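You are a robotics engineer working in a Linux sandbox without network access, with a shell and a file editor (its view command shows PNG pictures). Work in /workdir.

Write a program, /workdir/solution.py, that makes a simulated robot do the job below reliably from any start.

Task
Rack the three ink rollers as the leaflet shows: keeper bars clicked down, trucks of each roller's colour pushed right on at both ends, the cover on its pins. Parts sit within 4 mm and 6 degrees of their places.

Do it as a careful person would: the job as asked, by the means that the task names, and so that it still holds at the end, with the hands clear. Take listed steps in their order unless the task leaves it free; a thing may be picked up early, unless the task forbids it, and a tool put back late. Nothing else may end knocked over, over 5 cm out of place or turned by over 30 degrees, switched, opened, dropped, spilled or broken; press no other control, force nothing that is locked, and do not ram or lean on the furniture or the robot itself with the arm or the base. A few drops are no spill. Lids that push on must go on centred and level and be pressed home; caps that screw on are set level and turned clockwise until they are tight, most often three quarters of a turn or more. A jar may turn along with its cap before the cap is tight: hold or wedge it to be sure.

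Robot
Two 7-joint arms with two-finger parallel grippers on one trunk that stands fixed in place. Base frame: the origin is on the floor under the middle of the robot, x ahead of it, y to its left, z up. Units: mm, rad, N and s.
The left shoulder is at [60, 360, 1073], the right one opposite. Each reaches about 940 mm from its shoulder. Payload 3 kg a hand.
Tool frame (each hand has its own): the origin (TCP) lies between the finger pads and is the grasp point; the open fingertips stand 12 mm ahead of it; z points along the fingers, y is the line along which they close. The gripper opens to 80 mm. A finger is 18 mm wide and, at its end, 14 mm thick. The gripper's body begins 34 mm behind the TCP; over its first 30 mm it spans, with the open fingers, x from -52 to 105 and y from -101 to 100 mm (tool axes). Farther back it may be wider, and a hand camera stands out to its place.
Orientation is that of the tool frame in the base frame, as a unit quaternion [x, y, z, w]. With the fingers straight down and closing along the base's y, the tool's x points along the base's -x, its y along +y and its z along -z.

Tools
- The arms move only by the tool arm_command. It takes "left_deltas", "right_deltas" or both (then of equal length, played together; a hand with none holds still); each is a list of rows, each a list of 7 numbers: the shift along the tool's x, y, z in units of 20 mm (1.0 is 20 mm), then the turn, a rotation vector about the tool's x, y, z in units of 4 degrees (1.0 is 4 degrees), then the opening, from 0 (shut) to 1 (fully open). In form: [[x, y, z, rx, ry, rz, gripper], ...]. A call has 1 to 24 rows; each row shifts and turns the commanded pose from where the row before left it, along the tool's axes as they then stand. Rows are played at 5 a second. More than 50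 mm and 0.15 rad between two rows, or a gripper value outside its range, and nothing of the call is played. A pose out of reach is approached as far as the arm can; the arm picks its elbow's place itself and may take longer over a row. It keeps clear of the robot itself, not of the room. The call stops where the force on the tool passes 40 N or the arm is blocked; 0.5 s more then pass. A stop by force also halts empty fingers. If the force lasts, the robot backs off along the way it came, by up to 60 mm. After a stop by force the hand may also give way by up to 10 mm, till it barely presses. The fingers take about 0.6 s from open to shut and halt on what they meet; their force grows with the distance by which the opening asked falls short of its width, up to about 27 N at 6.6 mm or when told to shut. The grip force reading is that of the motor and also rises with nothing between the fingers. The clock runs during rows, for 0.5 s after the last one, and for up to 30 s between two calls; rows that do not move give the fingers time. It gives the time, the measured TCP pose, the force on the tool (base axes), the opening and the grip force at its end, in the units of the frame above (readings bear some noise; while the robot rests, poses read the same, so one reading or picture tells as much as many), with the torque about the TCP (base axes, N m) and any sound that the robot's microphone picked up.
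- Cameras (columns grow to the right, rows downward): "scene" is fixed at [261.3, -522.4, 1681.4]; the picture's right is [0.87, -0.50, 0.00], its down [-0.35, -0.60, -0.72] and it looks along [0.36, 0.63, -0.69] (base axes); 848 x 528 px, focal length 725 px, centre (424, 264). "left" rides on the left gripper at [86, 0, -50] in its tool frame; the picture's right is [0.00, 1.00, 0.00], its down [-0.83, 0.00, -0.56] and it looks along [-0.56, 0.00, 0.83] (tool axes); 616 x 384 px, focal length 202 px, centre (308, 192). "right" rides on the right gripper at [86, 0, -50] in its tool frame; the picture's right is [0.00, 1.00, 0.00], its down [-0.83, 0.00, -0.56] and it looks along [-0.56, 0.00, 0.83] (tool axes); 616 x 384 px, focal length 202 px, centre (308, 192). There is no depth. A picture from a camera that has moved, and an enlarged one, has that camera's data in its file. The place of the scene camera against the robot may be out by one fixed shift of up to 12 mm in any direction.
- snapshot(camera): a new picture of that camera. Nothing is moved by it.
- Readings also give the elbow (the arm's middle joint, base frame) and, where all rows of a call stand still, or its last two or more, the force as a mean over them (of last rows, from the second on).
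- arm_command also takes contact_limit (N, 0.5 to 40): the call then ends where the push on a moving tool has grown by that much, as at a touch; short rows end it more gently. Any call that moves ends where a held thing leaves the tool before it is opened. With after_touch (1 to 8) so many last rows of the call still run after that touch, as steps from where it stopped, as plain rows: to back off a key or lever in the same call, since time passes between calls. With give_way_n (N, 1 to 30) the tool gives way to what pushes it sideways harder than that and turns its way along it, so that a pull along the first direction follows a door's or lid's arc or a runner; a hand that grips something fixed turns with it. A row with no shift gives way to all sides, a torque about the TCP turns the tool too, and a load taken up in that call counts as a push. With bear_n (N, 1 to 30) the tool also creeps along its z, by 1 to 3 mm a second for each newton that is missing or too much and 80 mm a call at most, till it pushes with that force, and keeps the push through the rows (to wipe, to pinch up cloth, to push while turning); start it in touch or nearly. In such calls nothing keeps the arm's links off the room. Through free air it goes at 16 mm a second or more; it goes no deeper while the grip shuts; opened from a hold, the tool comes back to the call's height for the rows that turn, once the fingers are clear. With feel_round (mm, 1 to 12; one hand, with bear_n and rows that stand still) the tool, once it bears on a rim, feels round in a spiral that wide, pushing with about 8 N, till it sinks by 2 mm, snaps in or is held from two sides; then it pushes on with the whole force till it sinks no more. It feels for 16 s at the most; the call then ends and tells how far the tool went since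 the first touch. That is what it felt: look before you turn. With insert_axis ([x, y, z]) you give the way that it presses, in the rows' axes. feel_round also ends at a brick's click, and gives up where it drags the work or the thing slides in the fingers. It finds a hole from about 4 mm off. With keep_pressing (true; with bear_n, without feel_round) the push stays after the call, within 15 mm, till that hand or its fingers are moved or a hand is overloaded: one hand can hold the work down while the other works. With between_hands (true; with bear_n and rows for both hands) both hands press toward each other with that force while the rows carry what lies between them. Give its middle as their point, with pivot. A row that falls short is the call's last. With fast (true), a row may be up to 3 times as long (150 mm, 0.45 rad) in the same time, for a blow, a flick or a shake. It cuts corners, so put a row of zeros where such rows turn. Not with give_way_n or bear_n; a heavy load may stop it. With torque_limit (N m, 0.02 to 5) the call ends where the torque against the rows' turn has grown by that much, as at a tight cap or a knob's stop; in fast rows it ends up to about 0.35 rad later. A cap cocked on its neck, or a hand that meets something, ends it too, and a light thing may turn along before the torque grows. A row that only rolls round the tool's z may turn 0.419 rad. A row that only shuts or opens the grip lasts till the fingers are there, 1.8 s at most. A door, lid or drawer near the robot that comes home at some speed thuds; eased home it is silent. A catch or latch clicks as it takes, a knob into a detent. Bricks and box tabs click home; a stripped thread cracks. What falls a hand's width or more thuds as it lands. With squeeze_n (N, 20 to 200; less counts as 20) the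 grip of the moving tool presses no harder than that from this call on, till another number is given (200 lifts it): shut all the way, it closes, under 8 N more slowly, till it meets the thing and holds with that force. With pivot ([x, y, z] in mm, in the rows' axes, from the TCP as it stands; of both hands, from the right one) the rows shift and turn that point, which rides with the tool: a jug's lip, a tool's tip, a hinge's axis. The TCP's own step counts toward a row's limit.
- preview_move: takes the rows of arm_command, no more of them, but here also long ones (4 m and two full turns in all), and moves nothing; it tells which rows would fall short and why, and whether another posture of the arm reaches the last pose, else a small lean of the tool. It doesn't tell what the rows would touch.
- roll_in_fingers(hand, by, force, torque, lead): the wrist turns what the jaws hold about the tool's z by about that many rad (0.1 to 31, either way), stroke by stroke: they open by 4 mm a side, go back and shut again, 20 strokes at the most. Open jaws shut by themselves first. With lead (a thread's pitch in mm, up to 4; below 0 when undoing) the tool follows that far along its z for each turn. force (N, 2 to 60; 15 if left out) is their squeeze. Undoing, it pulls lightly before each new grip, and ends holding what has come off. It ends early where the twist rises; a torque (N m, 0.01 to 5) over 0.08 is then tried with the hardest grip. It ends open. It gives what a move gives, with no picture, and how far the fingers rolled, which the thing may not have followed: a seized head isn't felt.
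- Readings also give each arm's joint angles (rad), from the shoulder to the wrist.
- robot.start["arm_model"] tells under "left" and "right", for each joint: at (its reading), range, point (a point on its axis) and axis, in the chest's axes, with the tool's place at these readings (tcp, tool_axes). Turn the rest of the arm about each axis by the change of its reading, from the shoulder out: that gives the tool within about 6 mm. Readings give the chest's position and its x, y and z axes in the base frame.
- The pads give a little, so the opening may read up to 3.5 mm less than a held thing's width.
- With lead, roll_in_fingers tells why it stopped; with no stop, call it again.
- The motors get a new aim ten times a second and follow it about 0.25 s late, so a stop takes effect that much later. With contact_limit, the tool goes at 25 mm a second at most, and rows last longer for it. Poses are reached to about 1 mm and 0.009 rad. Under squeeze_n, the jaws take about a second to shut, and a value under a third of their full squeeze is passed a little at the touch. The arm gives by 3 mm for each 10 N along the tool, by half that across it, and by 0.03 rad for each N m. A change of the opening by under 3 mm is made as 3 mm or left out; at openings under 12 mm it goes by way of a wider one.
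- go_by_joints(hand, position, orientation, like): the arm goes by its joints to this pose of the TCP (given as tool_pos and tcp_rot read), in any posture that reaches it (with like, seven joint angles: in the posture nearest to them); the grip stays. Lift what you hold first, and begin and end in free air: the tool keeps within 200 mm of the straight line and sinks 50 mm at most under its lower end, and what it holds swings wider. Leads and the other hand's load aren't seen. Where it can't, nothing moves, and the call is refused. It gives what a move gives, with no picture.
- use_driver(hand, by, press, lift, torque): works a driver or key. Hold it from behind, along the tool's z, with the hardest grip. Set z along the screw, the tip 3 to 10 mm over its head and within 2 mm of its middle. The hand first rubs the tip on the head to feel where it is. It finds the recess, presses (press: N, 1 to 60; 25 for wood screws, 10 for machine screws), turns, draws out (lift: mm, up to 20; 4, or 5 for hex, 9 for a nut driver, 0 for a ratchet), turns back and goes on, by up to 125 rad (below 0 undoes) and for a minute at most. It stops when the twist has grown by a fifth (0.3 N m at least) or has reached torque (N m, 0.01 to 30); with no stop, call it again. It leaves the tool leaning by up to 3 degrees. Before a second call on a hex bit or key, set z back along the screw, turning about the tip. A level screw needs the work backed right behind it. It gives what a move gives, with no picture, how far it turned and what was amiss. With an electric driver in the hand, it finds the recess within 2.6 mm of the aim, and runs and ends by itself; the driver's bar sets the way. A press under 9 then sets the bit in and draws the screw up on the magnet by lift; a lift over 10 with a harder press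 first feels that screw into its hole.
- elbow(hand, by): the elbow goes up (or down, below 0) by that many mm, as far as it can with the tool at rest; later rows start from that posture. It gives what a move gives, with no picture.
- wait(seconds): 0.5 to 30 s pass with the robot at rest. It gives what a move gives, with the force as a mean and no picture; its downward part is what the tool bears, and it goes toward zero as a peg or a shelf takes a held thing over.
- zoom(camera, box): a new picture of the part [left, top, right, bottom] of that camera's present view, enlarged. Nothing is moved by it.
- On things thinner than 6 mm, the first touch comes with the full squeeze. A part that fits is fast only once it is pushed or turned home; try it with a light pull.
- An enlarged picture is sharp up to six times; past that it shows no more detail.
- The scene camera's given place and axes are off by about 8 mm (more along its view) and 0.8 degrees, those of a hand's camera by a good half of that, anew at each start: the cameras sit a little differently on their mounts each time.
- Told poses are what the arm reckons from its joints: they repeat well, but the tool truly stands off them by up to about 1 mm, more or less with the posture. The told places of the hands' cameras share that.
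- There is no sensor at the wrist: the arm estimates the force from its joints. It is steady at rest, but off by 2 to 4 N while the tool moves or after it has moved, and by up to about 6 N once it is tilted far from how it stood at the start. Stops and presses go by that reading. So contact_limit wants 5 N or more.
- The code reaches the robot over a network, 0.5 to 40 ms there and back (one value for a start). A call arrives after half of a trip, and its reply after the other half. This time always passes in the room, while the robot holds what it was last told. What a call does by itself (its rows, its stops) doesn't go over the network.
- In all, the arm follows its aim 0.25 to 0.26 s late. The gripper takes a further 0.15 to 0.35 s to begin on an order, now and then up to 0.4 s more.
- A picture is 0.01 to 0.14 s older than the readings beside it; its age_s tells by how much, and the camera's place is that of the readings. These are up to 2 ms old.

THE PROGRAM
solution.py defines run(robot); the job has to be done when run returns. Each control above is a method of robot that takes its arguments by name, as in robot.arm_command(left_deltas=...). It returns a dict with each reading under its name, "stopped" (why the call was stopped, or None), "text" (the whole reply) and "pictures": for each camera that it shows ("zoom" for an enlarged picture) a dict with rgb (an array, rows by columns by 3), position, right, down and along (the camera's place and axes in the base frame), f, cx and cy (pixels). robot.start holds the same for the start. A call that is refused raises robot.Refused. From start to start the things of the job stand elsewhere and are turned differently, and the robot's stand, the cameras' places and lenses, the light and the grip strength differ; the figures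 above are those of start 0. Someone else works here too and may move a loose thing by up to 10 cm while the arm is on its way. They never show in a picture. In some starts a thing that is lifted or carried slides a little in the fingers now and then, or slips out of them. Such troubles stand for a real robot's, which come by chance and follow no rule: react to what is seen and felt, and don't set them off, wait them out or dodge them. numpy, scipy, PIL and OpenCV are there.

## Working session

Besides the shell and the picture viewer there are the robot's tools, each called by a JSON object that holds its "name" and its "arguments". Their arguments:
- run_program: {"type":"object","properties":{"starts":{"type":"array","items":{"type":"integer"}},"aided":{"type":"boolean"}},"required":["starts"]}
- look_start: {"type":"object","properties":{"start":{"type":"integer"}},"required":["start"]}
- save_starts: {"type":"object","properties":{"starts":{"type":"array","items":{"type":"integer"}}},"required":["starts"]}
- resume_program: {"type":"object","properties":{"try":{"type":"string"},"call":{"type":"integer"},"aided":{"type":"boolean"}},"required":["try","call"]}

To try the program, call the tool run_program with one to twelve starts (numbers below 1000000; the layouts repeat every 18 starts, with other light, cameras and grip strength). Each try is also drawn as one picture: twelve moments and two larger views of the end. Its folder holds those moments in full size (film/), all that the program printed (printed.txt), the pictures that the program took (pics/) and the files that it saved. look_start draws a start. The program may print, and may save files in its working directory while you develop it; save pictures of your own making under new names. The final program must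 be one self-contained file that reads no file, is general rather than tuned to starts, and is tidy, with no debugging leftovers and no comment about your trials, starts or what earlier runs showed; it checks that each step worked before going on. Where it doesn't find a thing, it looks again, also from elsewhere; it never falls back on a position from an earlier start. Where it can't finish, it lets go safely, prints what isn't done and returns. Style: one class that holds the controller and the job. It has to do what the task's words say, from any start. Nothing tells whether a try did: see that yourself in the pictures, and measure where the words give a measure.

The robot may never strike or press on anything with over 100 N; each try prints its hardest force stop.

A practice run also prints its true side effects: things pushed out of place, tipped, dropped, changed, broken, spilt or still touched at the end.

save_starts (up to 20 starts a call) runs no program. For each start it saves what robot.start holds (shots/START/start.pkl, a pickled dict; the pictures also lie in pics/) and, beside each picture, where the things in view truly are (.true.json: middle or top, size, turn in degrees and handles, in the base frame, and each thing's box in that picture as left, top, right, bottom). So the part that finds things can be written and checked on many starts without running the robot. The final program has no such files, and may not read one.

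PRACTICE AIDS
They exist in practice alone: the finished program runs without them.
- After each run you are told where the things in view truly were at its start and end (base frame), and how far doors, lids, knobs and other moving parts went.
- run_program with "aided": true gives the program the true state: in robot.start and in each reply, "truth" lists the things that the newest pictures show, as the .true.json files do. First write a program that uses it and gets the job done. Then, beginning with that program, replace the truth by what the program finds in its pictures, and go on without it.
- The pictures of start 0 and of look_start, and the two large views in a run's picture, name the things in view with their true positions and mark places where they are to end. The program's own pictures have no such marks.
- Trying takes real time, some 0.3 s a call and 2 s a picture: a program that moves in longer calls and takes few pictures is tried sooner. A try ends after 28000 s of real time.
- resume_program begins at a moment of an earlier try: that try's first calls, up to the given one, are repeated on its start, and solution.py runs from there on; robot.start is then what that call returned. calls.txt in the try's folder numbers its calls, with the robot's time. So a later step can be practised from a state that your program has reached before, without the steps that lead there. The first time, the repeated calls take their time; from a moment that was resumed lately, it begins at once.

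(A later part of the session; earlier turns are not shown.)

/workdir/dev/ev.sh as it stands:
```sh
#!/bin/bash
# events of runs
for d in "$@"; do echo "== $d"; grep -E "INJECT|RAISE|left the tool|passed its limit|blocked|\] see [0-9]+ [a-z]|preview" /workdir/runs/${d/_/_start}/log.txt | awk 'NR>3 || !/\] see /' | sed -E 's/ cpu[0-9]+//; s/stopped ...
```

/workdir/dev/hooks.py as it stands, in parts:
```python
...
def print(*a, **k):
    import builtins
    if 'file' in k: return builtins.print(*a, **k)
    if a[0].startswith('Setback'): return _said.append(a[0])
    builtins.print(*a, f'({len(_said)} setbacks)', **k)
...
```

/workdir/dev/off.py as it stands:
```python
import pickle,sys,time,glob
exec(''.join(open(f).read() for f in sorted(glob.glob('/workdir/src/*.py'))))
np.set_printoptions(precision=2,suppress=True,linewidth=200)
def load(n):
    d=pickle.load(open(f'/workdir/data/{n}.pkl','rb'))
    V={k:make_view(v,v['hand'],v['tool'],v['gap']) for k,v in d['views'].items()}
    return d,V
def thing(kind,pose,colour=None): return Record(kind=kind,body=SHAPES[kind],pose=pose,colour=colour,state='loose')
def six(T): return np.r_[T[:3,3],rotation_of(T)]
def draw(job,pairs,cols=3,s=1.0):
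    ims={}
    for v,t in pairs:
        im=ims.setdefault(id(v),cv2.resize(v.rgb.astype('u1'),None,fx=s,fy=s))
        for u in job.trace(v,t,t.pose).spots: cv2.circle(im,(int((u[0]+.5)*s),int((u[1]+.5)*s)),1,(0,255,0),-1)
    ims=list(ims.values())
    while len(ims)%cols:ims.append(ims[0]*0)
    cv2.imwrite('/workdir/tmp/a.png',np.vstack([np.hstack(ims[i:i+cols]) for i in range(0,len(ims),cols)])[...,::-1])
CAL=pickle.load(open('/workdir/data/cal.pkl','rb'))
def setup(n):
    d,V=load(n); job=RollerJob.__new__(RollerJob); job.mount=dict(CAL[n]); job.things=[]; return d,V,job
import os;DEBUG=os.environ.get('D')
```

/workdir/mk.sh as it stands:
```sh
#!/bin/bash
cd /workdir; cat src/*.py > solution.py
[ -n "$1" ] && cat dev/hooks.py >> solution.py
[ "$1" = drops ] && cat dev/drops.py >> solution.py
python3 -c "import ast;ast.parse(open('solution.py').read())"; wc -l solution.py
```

```bash
cd /workdir && export OMP_NUM_THREADS=1 && rm -rf src_v5 && cp -r src src_v5 && diff -r src_v4 src | head -150; (python3 dev/t6.py $(seq 18 26) > tmp/r1.txt 2>&1 & python3 dev/t6.py $(seq 27 35) > tmp/r2.txt 2>&1; wait); cut -c1-160 tmp/r1.txt tmp/r2.txt | tail -30
```

```text
diff -r src_v4/a_geom.py src/a_geom.py
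37a38,41
> def carry_edges(pose, edges):
>     return np.c_[carry(pose, edges[:, :3]), edges[:, 3:] @ pose[:3, :3].T]
> 
> 
190,191c194,198
< def rack_shape():
<     solids, edges, pins = [block((-92, -90.5, 0), (92, 90.5, 12))], [], []
---
> def rack_shape(bar_seats=()):
>     """The rack, with the upper edges of the bars that sit on it: they show when its own are in shadow."""
>     bar = bar_shape().edges
>     edges = [carry_edges(seat, bar[bar[:, 2] > 1]) for seat in bar_seats]
>     solids, pins = [block((-92, -90.5, 0), (92, 90.5, 12))], []
diff -r src_v4/c_class.py src/c_class.py
298,299c298
<         outlines = [(outline(body, 1e4 * UP), seat) for body, seat in bodies]
<         edges = np.vstack([np.c_[carry(seat, own[:, :3]), own[:, 3:] @ seat[:3, :3].T] for own, seat in outlines])
---
>         edges = np.vstack([carry_edges(seat, outline(body, 1e4 * UP)) for body, seat in bodies])
340c339,340
<         on_rack = [base + height for height in ((82,) if kind == "cover" else (12, 45, 70))
---
>         roofed = kind == "truck" and all(task.thing for task in self.tasks if task.kind == "roller")
>         on_rack = [base + height for height in ((82,) if kind == "cover" else (45, 70) if roofed else (12, 45, 70))
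418c418,422
<         def best_of(starts, spread):
---
>         def rolled(pose):
>             return [pose @ shift(0, y, 6) @ turn(y=roll) @ shift(z=-6)
>                     for y, roll in product(slides[:3], sorted(range(-60, 61, 15), key=abs))]
> 
>         def best_of(starts, spread, options=guesses):
420c424
<             for merit, pose in guesses:
---
>             for merit, pose in options:
430a435,436
>             if thing.kind == "bar" and other[1] < SURE:  # a bar that leans may rest on an edge
>                 other = max(other, best_of(rolled, (2, 2, 5, 4, 4, 2), [(0, other[0])]), key=lambda fit: fit[1])
diff -r src_v4/d_job.py src/d_job.py
101c101
<         """A way for shut fingertips to shove the part along: from behind it or else bearing on its top."""
---
>         """A way for shut fingertips to shove the part along from behind, or to reach in over it and draw it out."""
107c107
<         behind = [(tail - way * back + side * aside, length + back - 12, False)
---
>         behind = [(tail - way * back + side * aside, length + back - 12, 0)
108a109
>         over = [(top + way * ahead, length, reach) for ahead in (0, 6) for reach in (1, 25)]
110,112c111,112
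<         for (spot, stroke, on_top), yaw, tips, hand in product(behind[:12] + [(top, length, True)] + behind[12:],
<                                                                yaws, SHUT_TIPS, HANDS):
<             pose = shift(*spot) @ turn(z=heading + yaw)
---
>         for yaw, (spot, stroke, reach), tips, hand in product(yaws, behind[:12] + over + behind[12:], SHUT_TIPS, HANDS):
>             pose, entry = shift(*spot) @ turn(z=heading + yaw), shift(*way * reach + 4 * UP * (reach > 0))
115c115
<                     and self.room(hand, pose, tips, self.things, part if on_top else None) > 0
---
>                     and self.room(hand, entry @ pose, tips, self.things) > 0
118c118
<                 return Record(hand=hand, tool=tool, stroke=way * stroke, on_top=on_top)
---
>                 return Record(hand=hand, tool=tool, entry=entry @ tool, way=way, stroke=stroke, reach=reach)
239c239
<         hand, tool = plan.hand, plan.tool
---
>         hand, entry = plan.hand, plan.entry
241,247c241,250
<         self.travel(hand, backed(tool, 50))
<         self.line_up(hand, backed(tool, 30))
<         touch = self.push(hand, tool[:3, 3] - backed(tool, 1)[:3, 3], 30 + 8 * plan.on_top, 6, 1.5)
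<         if bool(touch) == plan.on_top and distance(self.tool(hand), tool) < 5:
<             stroke = steps(self.aim[hand], shift(*plan.stroke) @ self.aim[hand], 5)
<             if plan.on_top:
<                 self.play(hand, stroke, bear_n=5, insert_axis=(-tool[2, :3]).tolist())
---
>         self.travel(hand, backed(entry, 50))
>         self.line_up(hand, backed(entry, 30))
>         stop = self.push(hand, entry[:3, 3] - backed(entry, 1)[:3, 3], 30, 6, 1.5)
>         if not stop and not plan.reach:
>             self.push(hand, plan.way, plan.stroke, 12, 5)
>             self.play(hand, steps(self.aim[hand], entry, 12))
>         elif not stop:
>             if not self.push(hand, -plan.way, plan.reach, 6, 1.5) and self.push(hand, -UP, 12, 6, 1.5):
>                 self.play(hand, steps(self.aim[hand], shift(*plan.way * plan.stroke) @ self.aim[hand], 5),
>                           bear_n=5, insert_axis=(-entry[2, :3]).tolist())
249,250c252
<                 self.play(hand, stroke, contact_limit=12)
<                 self.play(hand, steps(self.aim[hand], tool, 12))
---
>                 self.play(hand, steps(self.aim[hand], entry, 5))
302a305
>         self.rack.body = rack_shape([task.seat for task in self.tasks if task.kind == "bar" and task.thing])
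    12.8 12 0  | brass bar e2.2 z[-0.99 -0.11 -0.01] [137.87  32.76   6.97]
22 [-0.58 -1.55  0.05 -0.    0.01  0.56] 1.0 [227.5    1.19  -5.61   0.07 -60.06   0.4 ] ['black', 'red', 'blue'] 0.1
    11.4 12 0  | brass bar e1.1 z[1.   0.06 0.  ] [187.84  54.9    6.77]
23 [-1.2  -0.75 -0.54  0.02  0.02 -0.13] 1.0 [222.53  21.67  -6.65   0.61 -60.     0.96] ['black', 'red', 'blue'] 0.1
    8.7 12 0  |
24 [ 2.96 -0.15  0.31 -0.01 -0.03  0.21] 1.0 [228.53 -73.61  -4.06  -0.39 -60.16  -0.66] ['black', 'red', 'blue'] 0.2
    9.8 12 0  |
25 [-0.66 -1.86 -0.14 -0.    0.01  0.2 ] 0.95 [228.85 -19.81  -6.19   0.25 -59.96   0.52] ['black', 'red', 'blue'] 0.1
    9.5 12 0  | brass bar e1.6 z[-0.96  0.29 -0.  ] [177.96  80.59   6.29]
26 [ 0.17 -1.1  -0.29  0.    0.01  0.13] 1.0 [219.2    8.49  -6.24  -0.16 -60.1   -0.36] ['black', 'red', 'blue'] 0.1
    6.2 12 0  |
[ WARN:0@77.584] global loadsave.cpp:1063 imwrite_ Unsupported depth image for selected encoder is fallbacked to CV_8U.
27 [ 0.96  0.36 -0.29  0.01  0.    0.13] 1.0 [227.75   0.56  -5.96   0.09 -60.17   0.02] ['black', 'red', 'blue'] 0.1
    8.2 12 0  |
28 [ 0.96  0.35 -0.21  0.01 -0.    0.06] 1.0 [225.48 -27.67  -5.9    0.15 -60.08   0.18] ['black', 'red', 'blue'] 0.1
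    8.9 12 0  |
29 [-0.39  0.17 -0.65  0.02  0.02  0.04] 1.0 [223.03 -17.4   -6.8    0.75 -59.99   1.21] ['black', 'red', 'blue'] 0.1
    8.5 12 0  | brass bar e1.0 z[1.   0.04 0.  ] [127.22  69.46   6.14]
30 [ 0.86 -0.3  -0.09  0.   -0.    0.07] 1.0 [224.81  11.8   -5.93   0.46 -60.1    0.87] ['black', 'red', 'blue'] 0.1
    9.7 12 0  | blue truck e2.6 z[0.01 0.25 0.97] [ 118.02 -327.27   13.23]
31 [-0.03 -0.6  -0.29  0.01  0.01  0.19] 1.0 [228.08  -0.44  -6.07  -0.02 -60.02   0.17] ['black', 'red', 'blue'] 0.1
    6.3 12 0  | brass bar e0.8 z[-0.99  0.11 -0.01] [162.15  34.26   6.23]
32 [ 2.01 -1.19  0.02 -0.01 -0.01  0.18] 1.0 [222.2    8.37  -5.45  -0.3  -60.12  -0.52] ['black', 'red', 'blue'] 0.1
    8.9 12 0  |
33 [-1.07 -2.74 -0.5   0.01  0.02  0.11] 1.0 [225.93 -20.    -6.56   0.55 -60.1    1.05] ['black', 'red', 'blue'] 0.1
    5.3 12 0  |
34 [ 0.5   1.34 -0.3   0.02  0.   -0.19] 1.0 [225.68 -27.47  -6.13   0.15 -60.17   0.12] ['black', 'red', 'blue'] 0.1
    7.8 12 0  | brass bar e0.9 z[ 0.98 -0.19  0.  ] [133.5   12.66   6.34]
35 [ 0.22 -0.61 -0.34  0.    0.01  0.16] 1.0 [221.75   3.87  -6.19  -0.03 -60.     0.11] ['black', 'red', 'blue'] 0.1
    12.5 12 0  | brass bar e1.2 z[1.   0.01 0.  ] [116.05  20.96   6.23] brass bar e1.1 z[0.99 0.1  0.  ] [169.1   67.47   6.07]
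```

```bash
cd /workdir && grep -c "12 0" tmp/r1.txt tmp/r2.txt && ./mk.sh drops
```

```text
tmp/r1.txt:9
tmp/r2.txt:9
1882 solution.py
```

{"name": "run_program", "arguments": {"starts": [142,143,144,145,146,147,148,149], "aided": true}}

```text
start 142: the program ran to its end; ended at 849 s after 545 calls; force stops 0; side effects: none; picture: runs/043_start142/film.png
truly, at the start (base frame, mm): black ink roller middle [697.0, 484.0, 773.0], turned 0.0 degrees; black roller truck middle [744.0, 56.0, 766.0], turned 67.0 degrees; black roller truck middle [824.0, -65.0, 766.0], turned -90.0 degrees; red ink roller middle [697.0, 424.0, 773.0], turned 0.0 degrees; red roller truck middle [771.0, -65.0, 766.0], turned -90.0 degrees; red roller truck middle [824.0, -115.0, 766.0], turned -90.0 degrees; blue ink roller middle [697.0, 544.0, 773.0], turned 0.0 degrees; blue roller truck middle [771.0, -115.0, 766.0], turned -90.0 degrees; blue roller truck middle [797.0, 21.0, 766.0], turned -179.0 degrees; dust cover middle [642.0, -70.0, 774.0], turned -90.0 degrees; keeper bar middle [785.0, 223.0, 759.0], turned 4.0 degrees; keeper bar middle [827.0, 210.0, 762.0], turned 0.0 degrees
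truly, at the end (base frame, mm): black ink roller middle [597.0, 209.0, 808.0], turned -90.0 degrees; black roller truck middle [597.0, 308.0, 807.0], turned -90.0 degrees; black roller truck middle [597.0, 113.0, 807.0], turned -90.0 degrees; red ink roller middle [653.0, 211.0, 808.0], turned -90.0 degrees; red roller truck middle [652.0, 308.0, 807.0], turned -90.0 degrees; red roller truck middle [654.0, 113.0, 807.0], turned -90.0 degrees; blue ink roller middle [709.0, 211.0, 808.0], turned -90.0 degrees; blue roller truck middle [710.0, 113.0, 807.0], turned -90.0 degrees; blue roller truck middle [709.0, 308.0, 807.0], turned 90.0 degrees; dust cover middle [653.0, 210.0, 844.0], turned -90.0 degrees; keeper bar middle [653.0, 294.0, 829.0], turned -90.0 degrees; keeper bar middle [653.0, 127.0, 829.0], turned 90.0 degrees; roller rack middle [653.0, 210.0, 789.0], turned -90.0 degrees
The rollers are racked and covered. (7 setbacks)
time 849 cpu 90 (7 setbacks)

start 143: the program ran to its end; ended at 957 s after 587 calls; force stops 0; side effects: none; picture: runs/043_start143/film.png
truly, at the start (base frame, mm): black ink roller middle [647.0, 434.0, 773.0], turned 0.0 degrees; black roller truck middle [732.0, -27.0, 766.0], turned 120.0 degrees; black roller truck middle [776.0, -115.0, 766.0], turned -90.0 degrees; red ink roller middle [647.0, 374.0, 773.0], turned 0.0 degrees; red roller truck middle [723.0, -115.0, 766.0], turned -90.0 degrees; red roller truck middle [776.0, -165.0, 766.0], turned -90.0 degrees; blue ink roller middle [647.0, 494.0, 773.0], turned 0.0 degrees; blue roller truck middle [723.0, -165.0, 766.0], turned -90.0 degrees; blue roller truck middle [751.0, 28.0, 766.0], turned 147.0 degrees; dust cover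 middle [592.0, -120.0, 774.0], turned -90.0 degrees; keeper bar middle [719.0, 181.0, 759.0], turned 74.0 degrees; keeper bar middle [771.0, 228.0, 759.0], turned 79.0 degrees; roller rack middle [602.0, 160.0, 789.0], turned -90.0 degrees; roller board middle [647.0, 160.0, 757.0], turned -90.0 degrees; roller leaflet middle [920.0, 165.0, 873.0], turned -90.0 degrees
truly, at the end (base frame, mm): black ink roller middle [547.0, 161.0, 808.0], turned -90.0 degrees; black roller truck middle [546.0, 258.0, 807.0], turned 90.0 degrees; black roller truck middle [547.0, 63.0, 807.0], turned -90.0 degrees; red ink roller middle [603.0, 161.0, 808.0], turned -90.0 degrees; red roller truck middle [603.0, 258.0, 807.0], turned -90.0 degrees; red roller truck middle [603.0, 63.0, 807.0], turned -90.0 degrees; blue ink roller middle [659.0, 160.0, 808.0], turned -90.0 degrees; blue roller truck middle [659.0, 63.0, 807.0], turned -90.0 degrees; blue roller truck middle [658.0, 258.0, 807.0], turned -90.0 degrees; dust cover middle [602.0, 160.0, 844.0], turned -90.0 degrees; keeper bar middle [603.0, 77.0, 829.0], turned -90.0 degrees; keeper bar middle [603.0, 244.0, 829.0], turned -90.0 degrees; roller rack middle [603.0, 160.0, 789.0], turned -90.0 degrees
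The rollers are racked and covered. (5 setbacks)
time 957 cpu 79 (5 setbacks)

start 144: the program ran to its end; ended at 1013 s after 583 calls; force stops 0; side effects: none; picture: runs/043_start144/film.png
truly, at the start (base frame, mm): black ink roller middle [697.0, 484.0, 773.0], turned 0.0 degrees; black roller truck middle [771.0, -15.0, 766.0], turned -90.0 degrees; black roller truck middle [824.0, -65.0, 766.0], turned -90.0 degrees; red ink roller middle [697.0, 424.0, 773.0], turned 0.0 degrees; red roller truck middle [771.0, -65.0, 766.0], turned -90.0 degrees; red roller truck middle [824.0, -115.0, 766.0], turned -90.0 degrees; blue ink roller middle [697.0, 544.0, 773.0], turned 0.0 degrees; blue roller truck middle [771.0, -115.0, 766.0], turned -90.0 degrees; blue roller truck middle [833.0, 62.0, 766.0], turned 25.0 degrees; dust cover middle [642.0, -70.0, 774.0], turned -90.0 degrees; keeper bar middle [782.0, 210.0, 762.0], turned 0.0 degrees; keeper bar middle [821.0, 246.0, 759.0], turned 71.0 degrees; roller rack middle [652.0, 210.0, 789.0], turned -90.0 degrees; roller board middle [697.0, 210.0, 757.0], turned -90.0 degrees; roller leaflet middle [966.0, 230.0, 873.0], turned -89.0 degrees
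truly, at the end (base frame, mm): black ink roller middle [598.0, 211.0, 808.0], turned -90.0 degrees; black roller truck middle [598.0, 307.0, 807.0], turned -90.0 degrees; black roller truck middle [599.0, 112.0, 807.0], turned -90.0 degrees; red ink roller middle [654.0, 211.0, 808.0], turned -90.0 degrees; red roller truck middle [654.0, 308.0, 807.0], turned -90.0 degrees; red roller truck middle [655.0, 113.0, 807.0], turned -90.0 degrees; blue ink roller middle [710.0, 209.0, 808.0], turned -89.0 degrees; blue roller truck middle [711.0, 113.0, 807.0], turned -90.0 degrees; blue roller truck middle [709.0, 308.0, 807.0], turned -90.0 degrees; dust cover middle [654.0, 210.0, 844.0], turned -90.0 degrees; keeper bar middle [654.0, 294.0, 829.0], turned -90.0 degrees; keeper bar middle [655.0, 127.0, 829.0], turned -90.0 degrees; roller rack middle [654.0, 210.0, 789.0], turned -90.0 degrees
The rollers are racked and covered. (9 setbacks)
time 1013 cpu 261 (9 setbacks)

start 145: the program ran to its end; ended at 960 s after 592 calls; force stops 1, the hardest at 40 N; side effects: none; picture: runs/043_start145/film.png
truly, at the start (base frame, mm): black ink roller middle [647.0, 484.0, 773.0], turned 0.0 degrees; black roller truck middle [726.0, 33.0, 766.0], turned 26.0 degrees; black roller truck middle [774.0, -65.0, 766.0], turned -90.0 degrees; red ink roller middle [647.0, 424.0, 773.0], turned 0.0 degrees; red roller truck middle [721.0, -65.0, 766.0], turned -90.0 degrees; red roller truck middle [774.0, -115.0, 766.0], turned -90.0 degrees; blue ink roller middle [647.0, 544.0, 773.0], turned 0.0 degrees; blue roller truck middle [721.0, -115.0, 766.0], turned -90.0 degrees; blue roller truck middle [775.0, 30.0, 766.0], turned 31.0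 degrees; dust cover middle [592.0, -70.0, 774.0], turned -90.0 degrees; keeper bar middle [732.0, 210.0, 762.0], turned 0.0 degrees; keeper bar middle [777.0, 210.0, 762.0], turned 0.0 degrees; roller rack middle [602.0, 210.0, 789.0], turned -90.0 degrees; roller board middle [647.0, 210.0, 757.0], turned -90.0 degrees
truly, at the end (base frame, mm): black ink roller middle [546.0, 211.0, 808.0], turned -90.0 degrees; black roller truck middle [546.0, 112.0, 807.0], turned 90.0 degrees; black roller truck middle [546.0, 307.0, 807.0], turned 90.0 degrees; red ink roller middle [602.0, 210.0, 808.0], turned -90.0 degrees; red roller truck middle [602.0, 307.0, 807.0], turned -90.0 degrees; red roller truck middle [602.0, 112.0, 807.0], turned -90.0 degrees; blue ink roller middle [658.0, 211.0, 808.0], turned -90.0 degrees; blue roller truck middle [658.0, 112.0, 807.0], turned -90.0 degrees; blue roller truck middle [658.0, 308.0, 807.0], turned -90.0 degrees; dust cover middle [603.0, 210.0, 844.0], turned -90.0 degrees; keeper bar middle [602.0, 293.0, 829.0], turned 90.0 degrees; keeper bar middle [602.0, 126.0, 829.0], turned -90.0 degrees; roller rack middle [602.0, 210.0, 789.0], turned -90.0 degrees
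The rollers are racked and covered. (7 setbacks)
time 960 cpu 142 (7 setbacks)

start 146: the program ran to its end; ended at 652 s after 427 calls; force stops 1, the hardest at 40 N; side effects: none; picture: runs/043_start146/film.png
truly, at the start (base frame, mm): black ink roller middle [697.0, 484.0, 773.0], turned 0.0 degrees; black roller truck middle [771.0, -15.0, 766.0], turned -90.0 degrees; black roller truck middle [824.0, -65.0, 766.0], turned -90.0 degrees; red ink roller middle [697.0, 424.0, 773.0], turned 0.0 degrees; red roller truck middle [771.0, -65.0, 766.0], turned -90.0 degrees; red roller truck middle [824.0, -115.0, 766.0], turned -90.0 degrees; blue ink roller middle [697.0, 544.0, 773.0], turned 0.0 degrees; blue roller truck middle [771.0, -115.0, 766.0], turned -90.0 degrees; blue roller truck middle [799.0, 87.0, 766.0], turned 175.0 degrees; dust cover middle [642.0, -70.0, 774.0], turned -90.0 degrees; keeper bar middle [782.0, 210.0, 762.0], turned 0.0 degrees; keeper bar middle [827.0, 210.0, 762.0], turned 0.0 degrees; roller rack middle [652.0, 210.0, 789.0], turned -90.0 degrees; roller board middle [697.0, 210.0, 757.0], turned -90.0 degrees
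truly, at the end (base frame, mm): black ink roller middle [597.0, 209.0, 808.0], turned -90.0 degrees; black roller truck middle [597.0, 307.0, 807.0], turned -90.0 degrees; black roller truck middle [827.0, -65.0, 766.0], turned -90.0 degrees; red ink roller middle [653.0, 211.0, 808.0], turned -90.0 degrees; red roller truck middle [652.0, 308.0, 807.0], turned -90.0 degrees; red roller truck middle [827.0, -115.0, 766.0], turned -90.0 degrees; blue ink roller middle [708.0, 211.0, 808.0], turned -90.0 degrees; blue roller truck middle [774.0, -115.0, 766.0], turned -90.0 degrees; blue roller truck middle [438.0, 84.0, 754.0], turned -2.0 degrees; dust cover middle [643.0, -70.0, 774.0], turned -90.0 degrees; keeper bar middle [653.0, 293.0, 829.0], turned 90.0 degrees; keeper bar middle [653.0, 126.0, 829.0], turned -90.0 degrees; roller rack middle [653.0, 210.0, 789.0], turned -90.0 degrees; roller board middle [698.0, 210.0, 757.0], turned -90.0 degrees
Not done: the left blue truck, the right black truck, the right red truck, the right blue truck, the cover. (24 setbacks)
time 652 cpu 77 (24 setbacks)

start 147: the program ran to its end; ended at 1257 s after 730 calls; force stops 5, the hardest at 58 N; side effects: none; picture: runs/043_start147/film.png
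truly, at the start (base frame, mm): black ink roller middle [647.0, 434.0, 773.0], turned 0.0 degrees; black roller truck middle [685.0, 54.0, 766.0], turned -167.0 degrees; black roller truck middle [776.0, -115.0, 766.0], turned -90.0 degrees; red ink roller middle [647.0, 374.0, 773.0], turned 0.0 degrees; red roller truck middle [721.0, -115.0, 766.0], turned -90.0 degrees; red roller truck middle [776.0, -165.0, 766.0], turned -90.0 degrees; blue ink roller middle [647.0, 494.0, 773.0], turned 0.0 degrees; blue roller truck middle [723.0, -165.0, 766.0], turned -90.0 degrees; blue roller truck middle [773.0, 17.0, 766.0], turned 88.0 degrees; dust cover middle [592.0, -120.0, 774.0], turned -90.0 degrees; keeper bar middle [738.0, 194.0, 759.0], turned 177.0 degrees; keeper bar middle [777.0, 160.0, 762.0], turned 0.0 degrees; roller rack middle [602.0, 160.0, 789.0], turned -90.0 degrees
truly, at the end (base frame, mm): black ink roller middle [546.0, 161.0, 808.0], turned -90.0 degrees; black roller truck middle [547.0, 62.0, 807.0], turned -90.0 degrees; black roller truck middle [546.0, 258.0, 807.0], turned 90.0 degrees; red ink roller middle [602.0, 159.0, 808.0], turned -90.0 degrees; red roller truck middle [602.0, 258.0, 807.0], turned -90.0 degrees; red roller truck middle [602.0, 62.0, 807.0], turned -90.0 degrees; blue ink roller middle [658.0, 161.0, 808.0], turned -90.0 degrees; blue roller truck middle [657.0, 258.0, 807.0], turned 90.0 degrees; blue roller truck middle [658.0, 63.0, 807.0], turned 90.0 degrees; dust cover middle [602.0, 160.0, 844.0], turned -90.0 degrees; keeper bar middle [602.0, 77.0, 829.0], turned 90.0 degrees; keeper bar middle [602.0, 244.0, 829.0], turned -90.0 degrees; roller rack middle [602.0, 160.0, 789.0], turned -90.0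 degrees
The rollers are racked and covered. (13 setbacks)
time 1257 cpu 154 (13 setbacks)

start 148: the program ran to its end; ended at 962 s after 576 calls; force stops 0; side effects: none; picture: runs/043_start148/film.png
truly, at the start (base frame, mm): black ink roller middle [647.0, 484.0, 773.0], turned 0.0 degrees; black roller truck middle [692.0, 61.0, 766.0], turned 58.0 degrees; black roller truck middle [774.0, -65.0, 766.0], turned -90.0 degrees; red ink roller middle [647.0, 424.0, 773.0], turned 0.0 degrees; red roller truck middle [721.0, -65.0, 766.0], turned -90.0 degrees; red roller truck middle [774.0, -115.0, 766.0], turned -90.0 degrees; blue ink roller middle [647.0, 544.0, 773.0], turned 0.0 degrees; blue roller truck middle [721.0, -115.0, 766.0], turned -90.0 degrees; blue roller truck middle [761.0, 86.0, 766.0], turned 162.0 degrees; dust cover middle [592.0, -70.0, 774.0], turned -90.0 degrees; keeper bar middle [732.0, 210.0, 762.0], turned 0.0 degrees; keeper bar middle [790.0, 265.0, 759.0], turned 71.0 degrees; roller rack middle [602.0, 210.0, 789.0], turned -90.0 degrees; roller board middle [647.0, 210.0, 757.0], turned -90.0 degrees
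truly, at the end (base frame, mm): black ink roller middle [547.0, 211.0, 808.0], turned -90.0 degrees; black roller truck middle [547.0, 307.0, 807.0], turned -90.0 degrees; black roller truck middle [547.0, 112.0, 807.0], turned -90.0 degrees; red ink roller middle [603.0, 210.0, 808.0], turned -90.0 degrees; red roller truck middle [602.0, 307.0, 807.0], turned -90.0 degrees; red roller truck middle [603.0, 112.0, 807.0], turned -90.0 degrees; blue ink roller middle [659.0, 212.0, 808.0], turned -90.0 degrees; blue roller truck middle [658.0, 308.0, 807.0], turned -90.0 degrees; blue roller truck middle [660.0, 113.0, 807.0], turned 90.0 degrees; dust cover middle [603.0, 210.0, 844.0], turned -90.0 degrees; keeper bar middle [603.0, 293.0, 829.0], turned 90.0 degrees; keeper bar middle [603.0, 126.0, 829.0], turned 90.0 degrees; roller rack middle [603.0, 210.0, 789.0], turned -90.0 degrees
The rollers are racked and covered. (5 setbacks)
time 962 cpu 119 (5 setbacks)

start 149: the program ran to its end; ended at 681 s after 463 calls; force stops 0; side effects: none; picture: runs/043_start149/film.png
truly, at the start (base frame, mm): black ink roller middle [647.0, 434.0, 773.0], turned 0.0 degrees; black roller truck middle [701.0, 37.0, 766.0], turned 163.0 degrees; black roller truck middle [774.0, -115.0, 766.0], turned -90.0 degrees; red ink roller middle [647.0, 374.0, 773.0], turned 0.0 degrees; red roller truck middle [721.0, -115.0, 766.0], turned -90.0 degrees; red roller truck middle [774.0, -165.0, 766.0], turned -90.0 degrees; blue ink roller middle [647.0, 494.0, 773.0], turned 0.0 degrees; blue roller truck middle [721.0, -165.0, 766.0], turned -90.0 degrees; blue roller truck middle [766.0, -9.0, 766.0], turned -64.0 degrees; dust cover middle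 [592.0, -120.0, 774.0], turned -90.0 degrees; keeper bar middle [732.0, 160.0, 762.0], turned 0.0 degrees; keeper bar middle [777.0, 160.0, 762.0], turned 0.0 degrees; roller rack middle [602.0, 160.0, 789.0], turned -90.0 degrees; roller board middle [647.0, 160.0, 757.0], turned -90.0 degrees
truly, at the end (base frame, mm): black ink roller middle [546.0, 161.0, 808.0], turned -90.0 degrees; black roller truck middle [546.0, 258.0, 807.0], turned -90.0 degrees; black roller truck middle [546.0, 63.0, 807.0], turned -90.0 degrees; red ink roller middle [602.0, 161.0, 808.0], turned -90.0 degrees; red roller truck middle [602.0, 258.0, 807.0], turned -90.0 degrees; red roller truck middle [602.0, 63.0, 807.0], turned -90.0 degrees; blue ink roller middle [658.0, 162.0, 808.0], turned -90.0 degrees; blue roller truck middle [658.0, 63.0, 807.0], turned -90.0 degrees; blue roller truck middle [658.0, 258.0, 807.0], turned -90.0 degrees; dust cover middle [603.0, 161.0, 844.0], turned -90.0 degrees; keeper bar middle [602.0, 244.0, 829.0], turned 90.0 degrees; keeper bar middle [602.0, 77.0, 829.0], turned -90.0 degrees; roller rack middle [602.0, 160.0, 789.0], turned -90.0 degrees
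The rollers are racked and covered. (3 setbacks)
time 681 cpu 47 (3 setbacks)
```

```bash
cd /workdir && W=170 dev/ev.sh 043_146 043_147; tail -45 runs/043_start146/log.txt | cut -c1-190 | head -30
```

```text
== 043_146
[109s] INJECT roller [-55 0 119]
[116s] see 6 black roller [-55 -0 56] err[0. 0 0];
[244s] INJECT bar [115 9 119]
[254s] see 18 brass bar [130. 0 -0] err[0 0 -0];
[285s] INJECT bar [-0 83 118]
[292s] see 22 brass bar [-0 83 68] err[-0 -0 0];
[345s] INJECT bar [0 -84 138]
[352s] see 26 brass bar [22 -77 70] err[-0 -0. 1];
[513s] INJECT truck [-114 140. 90]
[521s] see 42 blue truck [-163 221 -5] err[0 0 -0];
[562s] R travel the left hand didn't get where it was sent (out of reach)
[566s] R travel the left hand didn't get where it was sent (out of reach)
[572s] see 44 blue truck [-215 -126 1] err[0 -0 -0];
[572s] preview left hand would fall short: row 9, 10, 11, 12 (row 9: joint 5, 6 at its end (1 is at the shoulder); short by 71 mm and 014 rad; another posture of the arm 
[576s] preview left hand would fall short: row 8, 9, 10, 11, 12 (row 8: joint 5, 6 at its end (1 is at the shoulder); short by 28 mm and 022 rad; another posture of the a
[579s] preview left hand would fall short: row 1, 7, 8, 9, 10, 11, 12 (row 1: joint 5, 6 at its end (1 is at the shoulder); short by 12 mm and 0 rad; another posture of t
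[579s] preview left hand would fall short: row 1 (row 1: joint 5, 6 at its end (1 is at the shoulder); short by 12 mm and 0 rad; another posture of the arm reaches the la
[582s] R travel the left hand didn't get where it was sent (out of reach)
[587s] preview left hand would fall short: row 8, 9, 10, 11, 12 (row 8: joint 5, 6 at its end (1 is at the shoulder); short by 35 mm and 04 rad; another posture of the ar
[592s] R travel the left hand didn't get where it was sent (out of reach)
[596s] R travel the left hand didn't get where it was sent (out of reach)
[599s] R travel the left hand didn't get where it was sent (out of reach)
[602s] R travel the left hand didn't get where it was sent (out of reach)
[605s] R travel the left hand didn't get where it was sent (out of reach)
[608s] R travel the left hand didn't get where it was sent (out of reach)
[611s] R travel the left hand didn't get where it was sent (out of reach)
[614s] R travel the left hand didn't get where it was sent (out of reach)
[617s] R travel the left hand didn't get where it was sent (out of reach)
[622s] R travel the left hand didn't get where it was sent (out of reach)
[627s] preview left hand would fall short: row 9, 10, 11, 12 (row 9: joint 5, 6 at its end (1 is at the shoulder); short by 31 mm and 022 rad; another posture of the arm 
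[631s] preview left hand would fall short: row 8, 9, 10, 11, 12 (row 8: joint 5, 6 at its end (1 is at the shoulder); short by 65 mm and 079 rad; another posture of the a
[640s] ! row 7 (left hand): the force on the tool passed its limit at 40 N
[642s] R pinch the left hand didn't get where it was sent (row 7 (left hand): the force on the tool passed its limit at 40 N
== 043_147
[123s] INJECT bar [-215 319 49]
[129s] see 7 brass bar [-189 318 -5] err[-0 -1 -0];
[150s] R pinch the fingers met something on the way to the bar
[159s] R move_out the bar isn't where it was
[164s] see 10 brass bar [-211 247 -4] err[-0 -0 -0];
[183s] ! row 10 (left hand): the force on the tool passed its limit at 40 N
[195s] INJECT bar [-205. 188 116]
[202s] see 12 brass bar [-235 207 -4] err[-0 0 -0];
[214s] preview right hand would fall short: row 2 (row 2: the arm would meet the other arm; short by 19 mm and 017 rad; another posture of the arm reaches the last pose)
[218s] preview right hand would fall short: row 2 (row 2: the arm would meet the other arm; short by 13 mm and 017 rad; another posture of the arm reaches the last pose)
[316s] INJECT roller [0 0 99]
[323s] see 23 red roller [0 0 58] err[-1 1 1];
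[426s] INJECT bar [-0 83 113]
[433s] see 35 brass bar [0 83 69] err[-0 -0 1];
[485s] INJECT bar [-0 -85 103]
[496s] see 41 brass bar [0 -82 68] err[-0 0 0];
[625s] see 57 black truck [83 -104. 13] err[-0 2 -0];
[661s] R choose there is no clear way to take the truck
[667s] see 58 black truck [81 -112 14. ] err[0 0 -0];
[682s] ! row 3 (left hand): the force on the tool passed its limit at 43 N
[683s] R pinch the left hand didn't get where it was sent (row 3 (left hand): the force on the tool passed its limit at 43 N
[719s] R choose there is no clear way to take the truck
[728s] see 60 black truck [81 -122 13] err[0 0 -0];
[926s] ! row 3 (left hand): the force on the tool passed its limit at 41 N
[927s] R pinch the left hand didn't get where it was sent (row 3 (left hand): the force on the tool passed its limit at 41 N
[944s] ! row 2 (right hand): the force on the tool passed its limit at 58 N
[945s] R pinch the right hand didn't get where it was sent (out of reach)
[961s] ! row 2 (left hand): the force on the tool passed its limit at 56 N
[962s] R pinch the left hand didn't get where it was sent (out of reach)
[1019s] see 82 black truck [-209 -122 1] err[-0 0 -0];
[572s cpu65]    preview left hand would fall short: row 9, 10, 11, 12 (row 9: joint 5, 6 at its end (1 is at the shoulder); short by 71.0 mm and 0.314 rad; another posture of the arm reaches
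[572s cpu65] plan blue truck left final cost 8.8 g3 [430.8  85.  758.8] yaw -2 tilt 12 [709.6 314.2 812.9] yaw -89 tilt 11
[576s cpu66] see 45
[576s cpu66]    preview left hand would fall short: row 8, 9, 10, 11, 12 (row 8: joint 5, 6 at its end (1 is at the shoulder); short by 28.0 mm and 0.122 rad; another posture of the arm reac
[576s cpu66] plan blue truck left final cost 9.8 g1 [432.4  84.8 758.1] yaw -3 tilt 8 [708.8 312.6 812.2] yaw -90 tilt 0
[579s cpu66] see 46
[579s cpu66]    preview left hand would fall short: row 1, 7, 8, 9, 10, 11, 12 (row 1: joint 5, 6 at its end (1 is at the shoulder); short by 12.0 mm and 0.0 rad; another posture of the arm 
[579s cpu66]    preview left hand would fall short: row 1 (row 1: joint 5, 6 at its end (1 is at the shoulder); short by 12.0 mm and 0.0 rad; another posture of the arm reaches the last pose
[579s cpu66] plan blue truck left final cost 9.9 g1 [432.2  83.6 758. ] yaw -3 tilt 8 [708.8 312.6 812.2] yaw -90 tilt 0
[582s cpu66] RAISE travel the left hand didn't get where it was sent (out of reach)
[582s cpu68] plan blue truck left final cost 10.6 g3 [430.7  85.  758.7] yaw -2 tilt 12 [710.3 314.2 812.8] yaw -89 tilt 18
[587s cpu68] see 47
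[587s cpu69] plan blue truck left final cost 10.4 g3 [430.9  85.  758.8] yaw -2 tilt 12 [710.3 314.2 812.8] yaw -89 tilt 18
[587s cpu69]    preview left hand would fall short: row 8, 9, 10, 11, 12 (row 8: joint 5, 6 at its end (1 is at the shoulder); short by 35.0 mm and 0.14 rad; another posture of the arm reach
[587s cpu69] plan blue truck left final cost 10.8 g1 [442.   83.8 758.2] yaw -183 tilt 1 [708.8 312.6 812.2] yaw -90 tilt 0
[592s cpu69] RAISE travel the left hand didn't get where it was sent (out of reach)
[593s cpu70] plan blue truck left final cost 11.2 g1 [442.1  84.4 758.1] yaw -183 tilt 8 [708.8 312.6 812.2] yaw -90 tilt 0
[596s cpu70] RAISE travel the left hand didn't get where it was sent (out of reach)
[597s cpu71] plan blue truck left final cost 11.1 g1 [442.   83.1 758.1] yaw -183 tilt 8 [708.8 312.6 812.2] yaw -90 tilt 0
[599s cpu71] RAISE travel the left hand didn't get where it was sent (out of reach)
[600s cpu71] plan blue truck left final cost 12.3 g3 [443.6  83.7 759. ] yaw -183 tilt 7 [708.1 314.2 812.9] yaw -90 tilt 11
[602s cpu71] RAISE travel the left hand didn't get where it was sent (out of reach)
[603s cpu72] plan blue truck left final cost 13.1 g3 [443.6  84.4 758.9] yaw -183 tilt 11 [708.1 314.2 812.9] yaw -90 tilt 11
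[605s cpu72] RAISE travel the left hand didn't get where it was sent (out of reach)
[606s cpu72] plan blue truck left final cost 13.1 g3 [443.6  83.  758.9] yaw -182 tilt 11 [708.1 314.2 812.9] yaw -90 tilt 11
[608s cpu72] RAISE travel the left hand didn't get where it was sent (out of reach)
[609s cpu73] plan blue truck left final cost 13.4 g5 [445.   83.6 759.5] yaw -183 tilt 15 [708.8 315.6 813.5] yaw -90 tilt 16
[611s cpu73] RAISE travel the left hand didn't get where it was sent (out of reach)
[612s cpu73] plan blue truck left final cost 13.9 g5 [445.   84.4 759.4] yaw -184 tilt 17 [708.8 315.6 813.5] yaw -90 tilt 16
[614s cpu73] RAISE travel the left hand didn't get where it was sent (out of reach)
```

```bash
cd /workdir && awk '/^\[5[0-7][0-9]s/' runs/043_start146/log.txt | cut -c1-260 | head -24; echo ......; tail -12 runs/043_start146/log.txt | cut -c1-200; echo; awk '/^\[6[2-9][0-9]s|^\[7[0-4][0-9]s|^\[9[0-9][0-9]s/' runs/043_start147/log.txt | cut -c1-200 | head -70
```

```text
[508s cpu56] pinched 26.7
[513s cpu56] INJECT truck [-114.7  140.    90.3]
[515s cpu56] lose blue truck [535.  344.3 836.6]
[515s cpu56] RAISE travel the truck slipped out of the fingers
[521s cpu56]    joints left [-1.1 -0.2  1.1  2.4  0.3  0.9 -0.2]
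[521s cpu57] see 42 blue truck [-163.4  221.6   -5.2] err[ 0.2  0.7 -0.5];
[521s cpu59] plan blue truck left stage cost 66.3 g13 [489.2 435.8 757.2] yaw 90 tilt 46 [432.4  79.3 762.1] yaw -0 tilt 27
[528s cpu59] see 43
[528s cpu60] plan blue truck left stage cost 63.9 g13 [488.8 435.3 758. ] yaw 90 tilt 45 [432.4  79.3 762.1] yaw -0 tilt 27
[539s cpu60] pinched 26.7
[551s cpu60]    ! stopped in row 9 (left hand): the force on the tool changed by as much as was asked; the commanded pose now lies on the row's line, as far along as the tool got None
[556s cpu60] put down
[558s cpu61] plan blue truck left final cost 7.3 g3 [436.3  79.8 758.8] yaw 0 tilt 8 [708.8 314.2 813. ] yaw -90 tilt 8
[562s cpu61] RAISE travel the left hand didn't get where it was sent (out of reach)
[563s cpu63] plan blue truck left final cost 7.9 g1 [437.8  79.8 758. ] yaw 0 tilt 0 [708.8 312.6 812.2] yaw -90 tilt 0
[566s cpu63] RAISE travel the left hand didn't get where it was sent (out of reach)
[567s cpu64] plan blue truck left final cost 8.0 g3 [436.3  80.6 758.7] yaw 1 tilt 11 [708.8 314.2 813. ] yaw -90 tilt 8
[572s cpu65] see 44 blue truck [-215.9 -126.1    1.6] err[ 0.1 -0.1 -0.3];
[572s cpu65] plan blue truck left final cost 7.9 g3 [430.8  85.  758.8] yaw -2 tilt 12 [708.8 314.2 813. ] yaw -90 tilt 8
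[572s cpu65]    preview left hand would fall short: row 9, 10, 11, 12 (row 9: joint 5, 6 at its end (1 is at the shoulder); short by 71.0 mm and 0.314 rad; another posture of the arm reaches the last pose)
[572s cpu65] plan blue truck left final cost 8.8 g3 [430.8  85.  758.8] yaw -2 tilt 12 [709.6 314.2 812.9] yaw -89 tilt 11
[576s cpu66] see 45
[576s cpu66]    preview left hand would fall short: row 8, 9, 10, 11, 12 (row 8: joint 5, 6 at its end (1 is at the shoulder); short by 28.0 mm and 0.122 rad; another posture of the arm reaches the last pose)
[576s cpu66] plan blue truck left final cost 9.8 g1 [432.4  84.8 758.1] yaw -3 tilt 8 [708.8 312.6 812.2] yaw -90 tilt 0
......
[622s cpu74] RAISE travel the left hand didn't get where it was sent (out of reach)
[623s cpu74] plan blue truck left final cost 12.4 g3 [430.9  85.  758.8] yaw -2 tilt 12 [708.1 314.2 812.9] yaw -90 tilt 11
[627s cpu75] see 48
[627s cpu75] plan blue truck left final cost 11.9 g3 [430.9  84.7 759. ] yaw -2 tilt 12 [708.1 314.2 812.9] yaw -90 tilt 11
[627s cpu75]    preview left hand would fall short: row 9, 10, 11, 12 (row 9: joint 5, 6 at its end (1 is at the shoulder); short by 31.0 mm and 0.122 rad; another posture of the arm reaches the last 
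[627s cpu75] plan blue truck left final cost 12.5 g3 [430.9  84.7 759. ] yaw -2 tilt 12 [711.1 314.2 812.5] yaw -88 tilt 26
[631s cpu76] see 49
[631s cpu76]    preview left hand would fall short: row 8, 9, 10, 11, 12 (row 8: joint 5, 6 at its end (1 is at the shoulder); short by 65.0 mm and 0.279 rad; another posture of the arm reaches the la
[631s cpu76] plan blue truck left final cost 12.5 g5 [429.5  84.2 759.6] yaw -3 tilt 17 [708.8 315.6 813.5] yaw -90 tilt 16
[635s cpu77] see 50
[640s cpu77]    ! stopped in row 7 (left hand): the force on the tool passed its limit at 40 N (the readings are from after the stop); the commanded pose is now the measured one None
[642s cpu77] RAISE pinch the left hand didn't get where it was sent (stopped in row 7 (left hand): the force on the tool passed its limit at 40 N (the readings are from after the stop); the commanded 

[623s cpu102] see 56
[625s cpu103] see 57 black truck [  83.2 -104.    13.9] err[-0.6  2.1 -0.6];
[625s cpu110] SHOVE left 25 [  82.7 -108.3   42.7] tilt 30 [  0. -25.   0.]
[656s cpu110]    ! stopped in row 7 (left hand): the force on the tool changed by as much as was asked; the commanded pose now lies on the row's line, as far along as the tool got None
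[661s cpu110] lose black truck [684.4  56.1 765.4]
[661s cpu110] RAISE choose there is no clear way to take the truck
[667s cpu111] see 58 black truck [  81.8 -112.2   14. ] err[ 0.1  0.9 -0.6];
[667s cpu114] plan black truck left stage cost 135.1 g0 [683.5  46.  769.5] yaw -77 tilt 25 [390.9 119.  758. ] yaw -90 tilt 0
[675s cpu115] see 59
[675s cpu116] plan black truck left stage cost 141.4 g0 [683.3  45.9 769.8] yaw -78 tilt 34 [390.9 119.  758. ] yaw -90 tilt 0
[682s cpu116]    ! stopped in row 3 (left hand): the force on the tool passed its limit at 43 N (the readings are from after the stop); the commanded pose is now the measured one None
[683s cpu116] RAISE pinch the left hand didn't get where it was sent (stopped in row 3 (left hand): the force on the tool passed its limit at 43 N (the readings are from after the stop); the commanded
[685s cpu123] SHOVE right 25 [  80.6 -110.2   43.5] tilt 30 [  0. -25.   0.]
[714s cpu123]    ! stopped in row 7 (right hand): the force on the tool changed by as much as was asked; the commanded pose now lies on the row's line, as far along as the tool got None
[719s cpu123] lose black truck [682.8  48.4 766.1]
[719s cpu123] RAISE choose there is no clear way to take the truck
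[728s cpu124] see 60 black truck [  81.1 -122.6   13.9] err[ 0.4  0.5 -0.7];
[728s cpu126] plan black truck left final cost 8.0 g3 [386.8  29.  758.8] yaw -0 tilt 8 [545.  263.8 812.8] yaw -90 tilt 8
[734s cpu126] see 61
[734s cpu127] plan black truck left final cost 7.0 g3 [387.9  25.4 758.6] yaw -1 tilt 9 [545.  263.8 812.8] yaw -90 tilt 8
[742s cpu127] pinched 26.9
[749s cpu127]    joints left [-1.   0.5  1.   2.4 -0.6  0.5 -1.1]
[749s cpu127] held 62 0.90 [ 0.1  0.1 -0.5  0.   1.   0.4] err[-0.8  0.5 -0.4]
[749s cpu127] rack 63 0.58 moved 0.3 err[-0.9 -0.1 -0.3]
[900s cpu133] drive the left blue truck True [-0.4  3.  -0.2] [-0.8, 0.3, -2.2]
[905s cpu133]    joints left [-0.7  0.7  0.9  2.  -0.8  0.8 -1. ]
[905s cpu133] rack 75 0.79 moved 0.2 err[-1.1  0.7  0.3]
[918s cpu133] offset 76 0.88 [-0.3  0.4 -0.5 -0.6  0.  -0.3] err[-1.1  1.5  0.2]
[920s cpu134] plan black truck left stage cost 32.5 g0 [682.7  35.7 769.4] yaw -80 tilt 25 [390.6  29.  758.1] yaw -90 tilt 0
[924s cpu134] see 77
[924s cpu135] plan black truck left stage cost 31.0 g0 [682.6  35.7 769. ] yaw -78 tilt 25 [390.6  29.  758.1] yaw -90 tilt 0
[926s cpu135]    ! stopped in row 3 (left hand): the force on the tool passed its limit at 41 N (the readings are from after the stop); the commanded pose is now the measured one None
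[927s cpu135] RAISE pinch the left hand didn't get where it was sent (stopped in row 3 (left hand): the force on the tool passed its limit at 41 N (the readings are from after the stop); the commanded
[929s cpu137] plan black truck right stage cost 39.2 g0 [682.6  35.7 769. ] yaw 102 tilt 25 [390.6  29.  758.1] yaw 90 tilt 0
[940s cpu138] see 78
[940s cpu138] plan black truck right stage cost 39.4 g0 [681.7  36.3 768.8] yaw 103 tilt 25 [390.6  29.  758.1] yaw 90 tilt 0
[944s cpu138]    ! stopped in row 2 (right hand): the force on the tool passed its limit at 58 N (the readings are from after the stop); the commanded pose is now the measured one None
[945s cpu138] RAISE pinch the right hand didn't get where it was sent (out of reach)
[946s cpu140] plan black truck left stage cost 47.5 g0 [681.6  36.9 769. ] yaw -77 tilt 16 [390.6  29.  758.1] yaw -90 tilt 0
[958s cpu140] see 79
[958s cpu141] plan black truck left stage cost 70.4 g0 [682.2  35.7 769.5] yaw -81 tilt 25 [390.6  29.  758.1] yaw -90 tilt 0
[961s cpu141]    ! stopped in row 2 (left hand): the force on the tool passed its limit at 56 N (the readings are from after the stop); the commanded pose is now the measured one None
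[962s cpu141] RAISE pinch the left hand didn't get where it was sent (out of reach)
[963s cpu143] plan black truck right stage cost 76.5 g0 [682.2  35.7 769.5] yaw 99 tilt 25 [390.6  29.  758.1] yaw 90 tilt 0
[975s cpu143] see 80
[975s cpu144] plan black truck left stage cost 52.4 g0 [681.5  37.2 768.8] yaw -76 tilt 16 [390.6  29.  758.1] yaw -90 tilt 0
[985s cpu144] see 81
[994s cpu144] pinched 13.9
```

```bash
cd /workdir && python3 - <<'E'
import pickle,glob
d=pickle.load(open(glob.glob('shots/*/start.pkl')[0],'rb'))
for h in ('left','right'):
    m=d['arm_model'][h]; print(h,[[round(x,2) for x in r] for r in m['range']]); print(m['point']); print(m['axis'])
E
```

```text
left [[-2.86, 2.86], [-1.73, 1.73], [-2.86, 2.86], [0.1, 3.04], [-2.86, 2.86], [-0.58, 3.12], [-3.65, 2.08]]
[[60.0, 360.0, 0.0], [60.0, 360.0, 0.0], [-41.4, 322.6, 296.9], [32.4, 346.1, 325.1], [395.4, 465.4, 234.1], [395.4, 465.4, 234.1], [478.9, 493.1, 127.0]]
[[0.0, 0.0, -1.0], [-0.346, 0.9382, 0.0], [0.321, 0.1184, -0.9396], [-0.3087, 0.951, 0.0143], [-0.8564, -0.2845, 0.4309], [-0.315, 0.9491, 0.0005], [0.0008, -0.0003, 1.0]]
right [[-2.86, 2.86], [-1.73, 1.73], [-2.86, 2.86], [0.1, 3.04], [-2.86, 2.86], [-0.58, 3.12], [-3.65, 2.08]]
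[[60.0, -360.0, 0.0], [60.0, -360.0, 0.0], [42.9, -375.6, 315.2], [97.0, -313.6, 321.2], [350.1, -24.8, 238.9], [350.1, -24.8, 238.9], [408.3, 41.3, 132.0]]
[[0.0, 0.0, 1.0], [-0.6755, 0.7373, 0.0], [-0.054, -0.0495, 0.9973], [-0.7532, 0.6577, -0.0082], [0.6024, 0.6848, -0.41], [-0.751, 0.6603, -0.0005], [0.0004, -0.0003, -1.0]]
```

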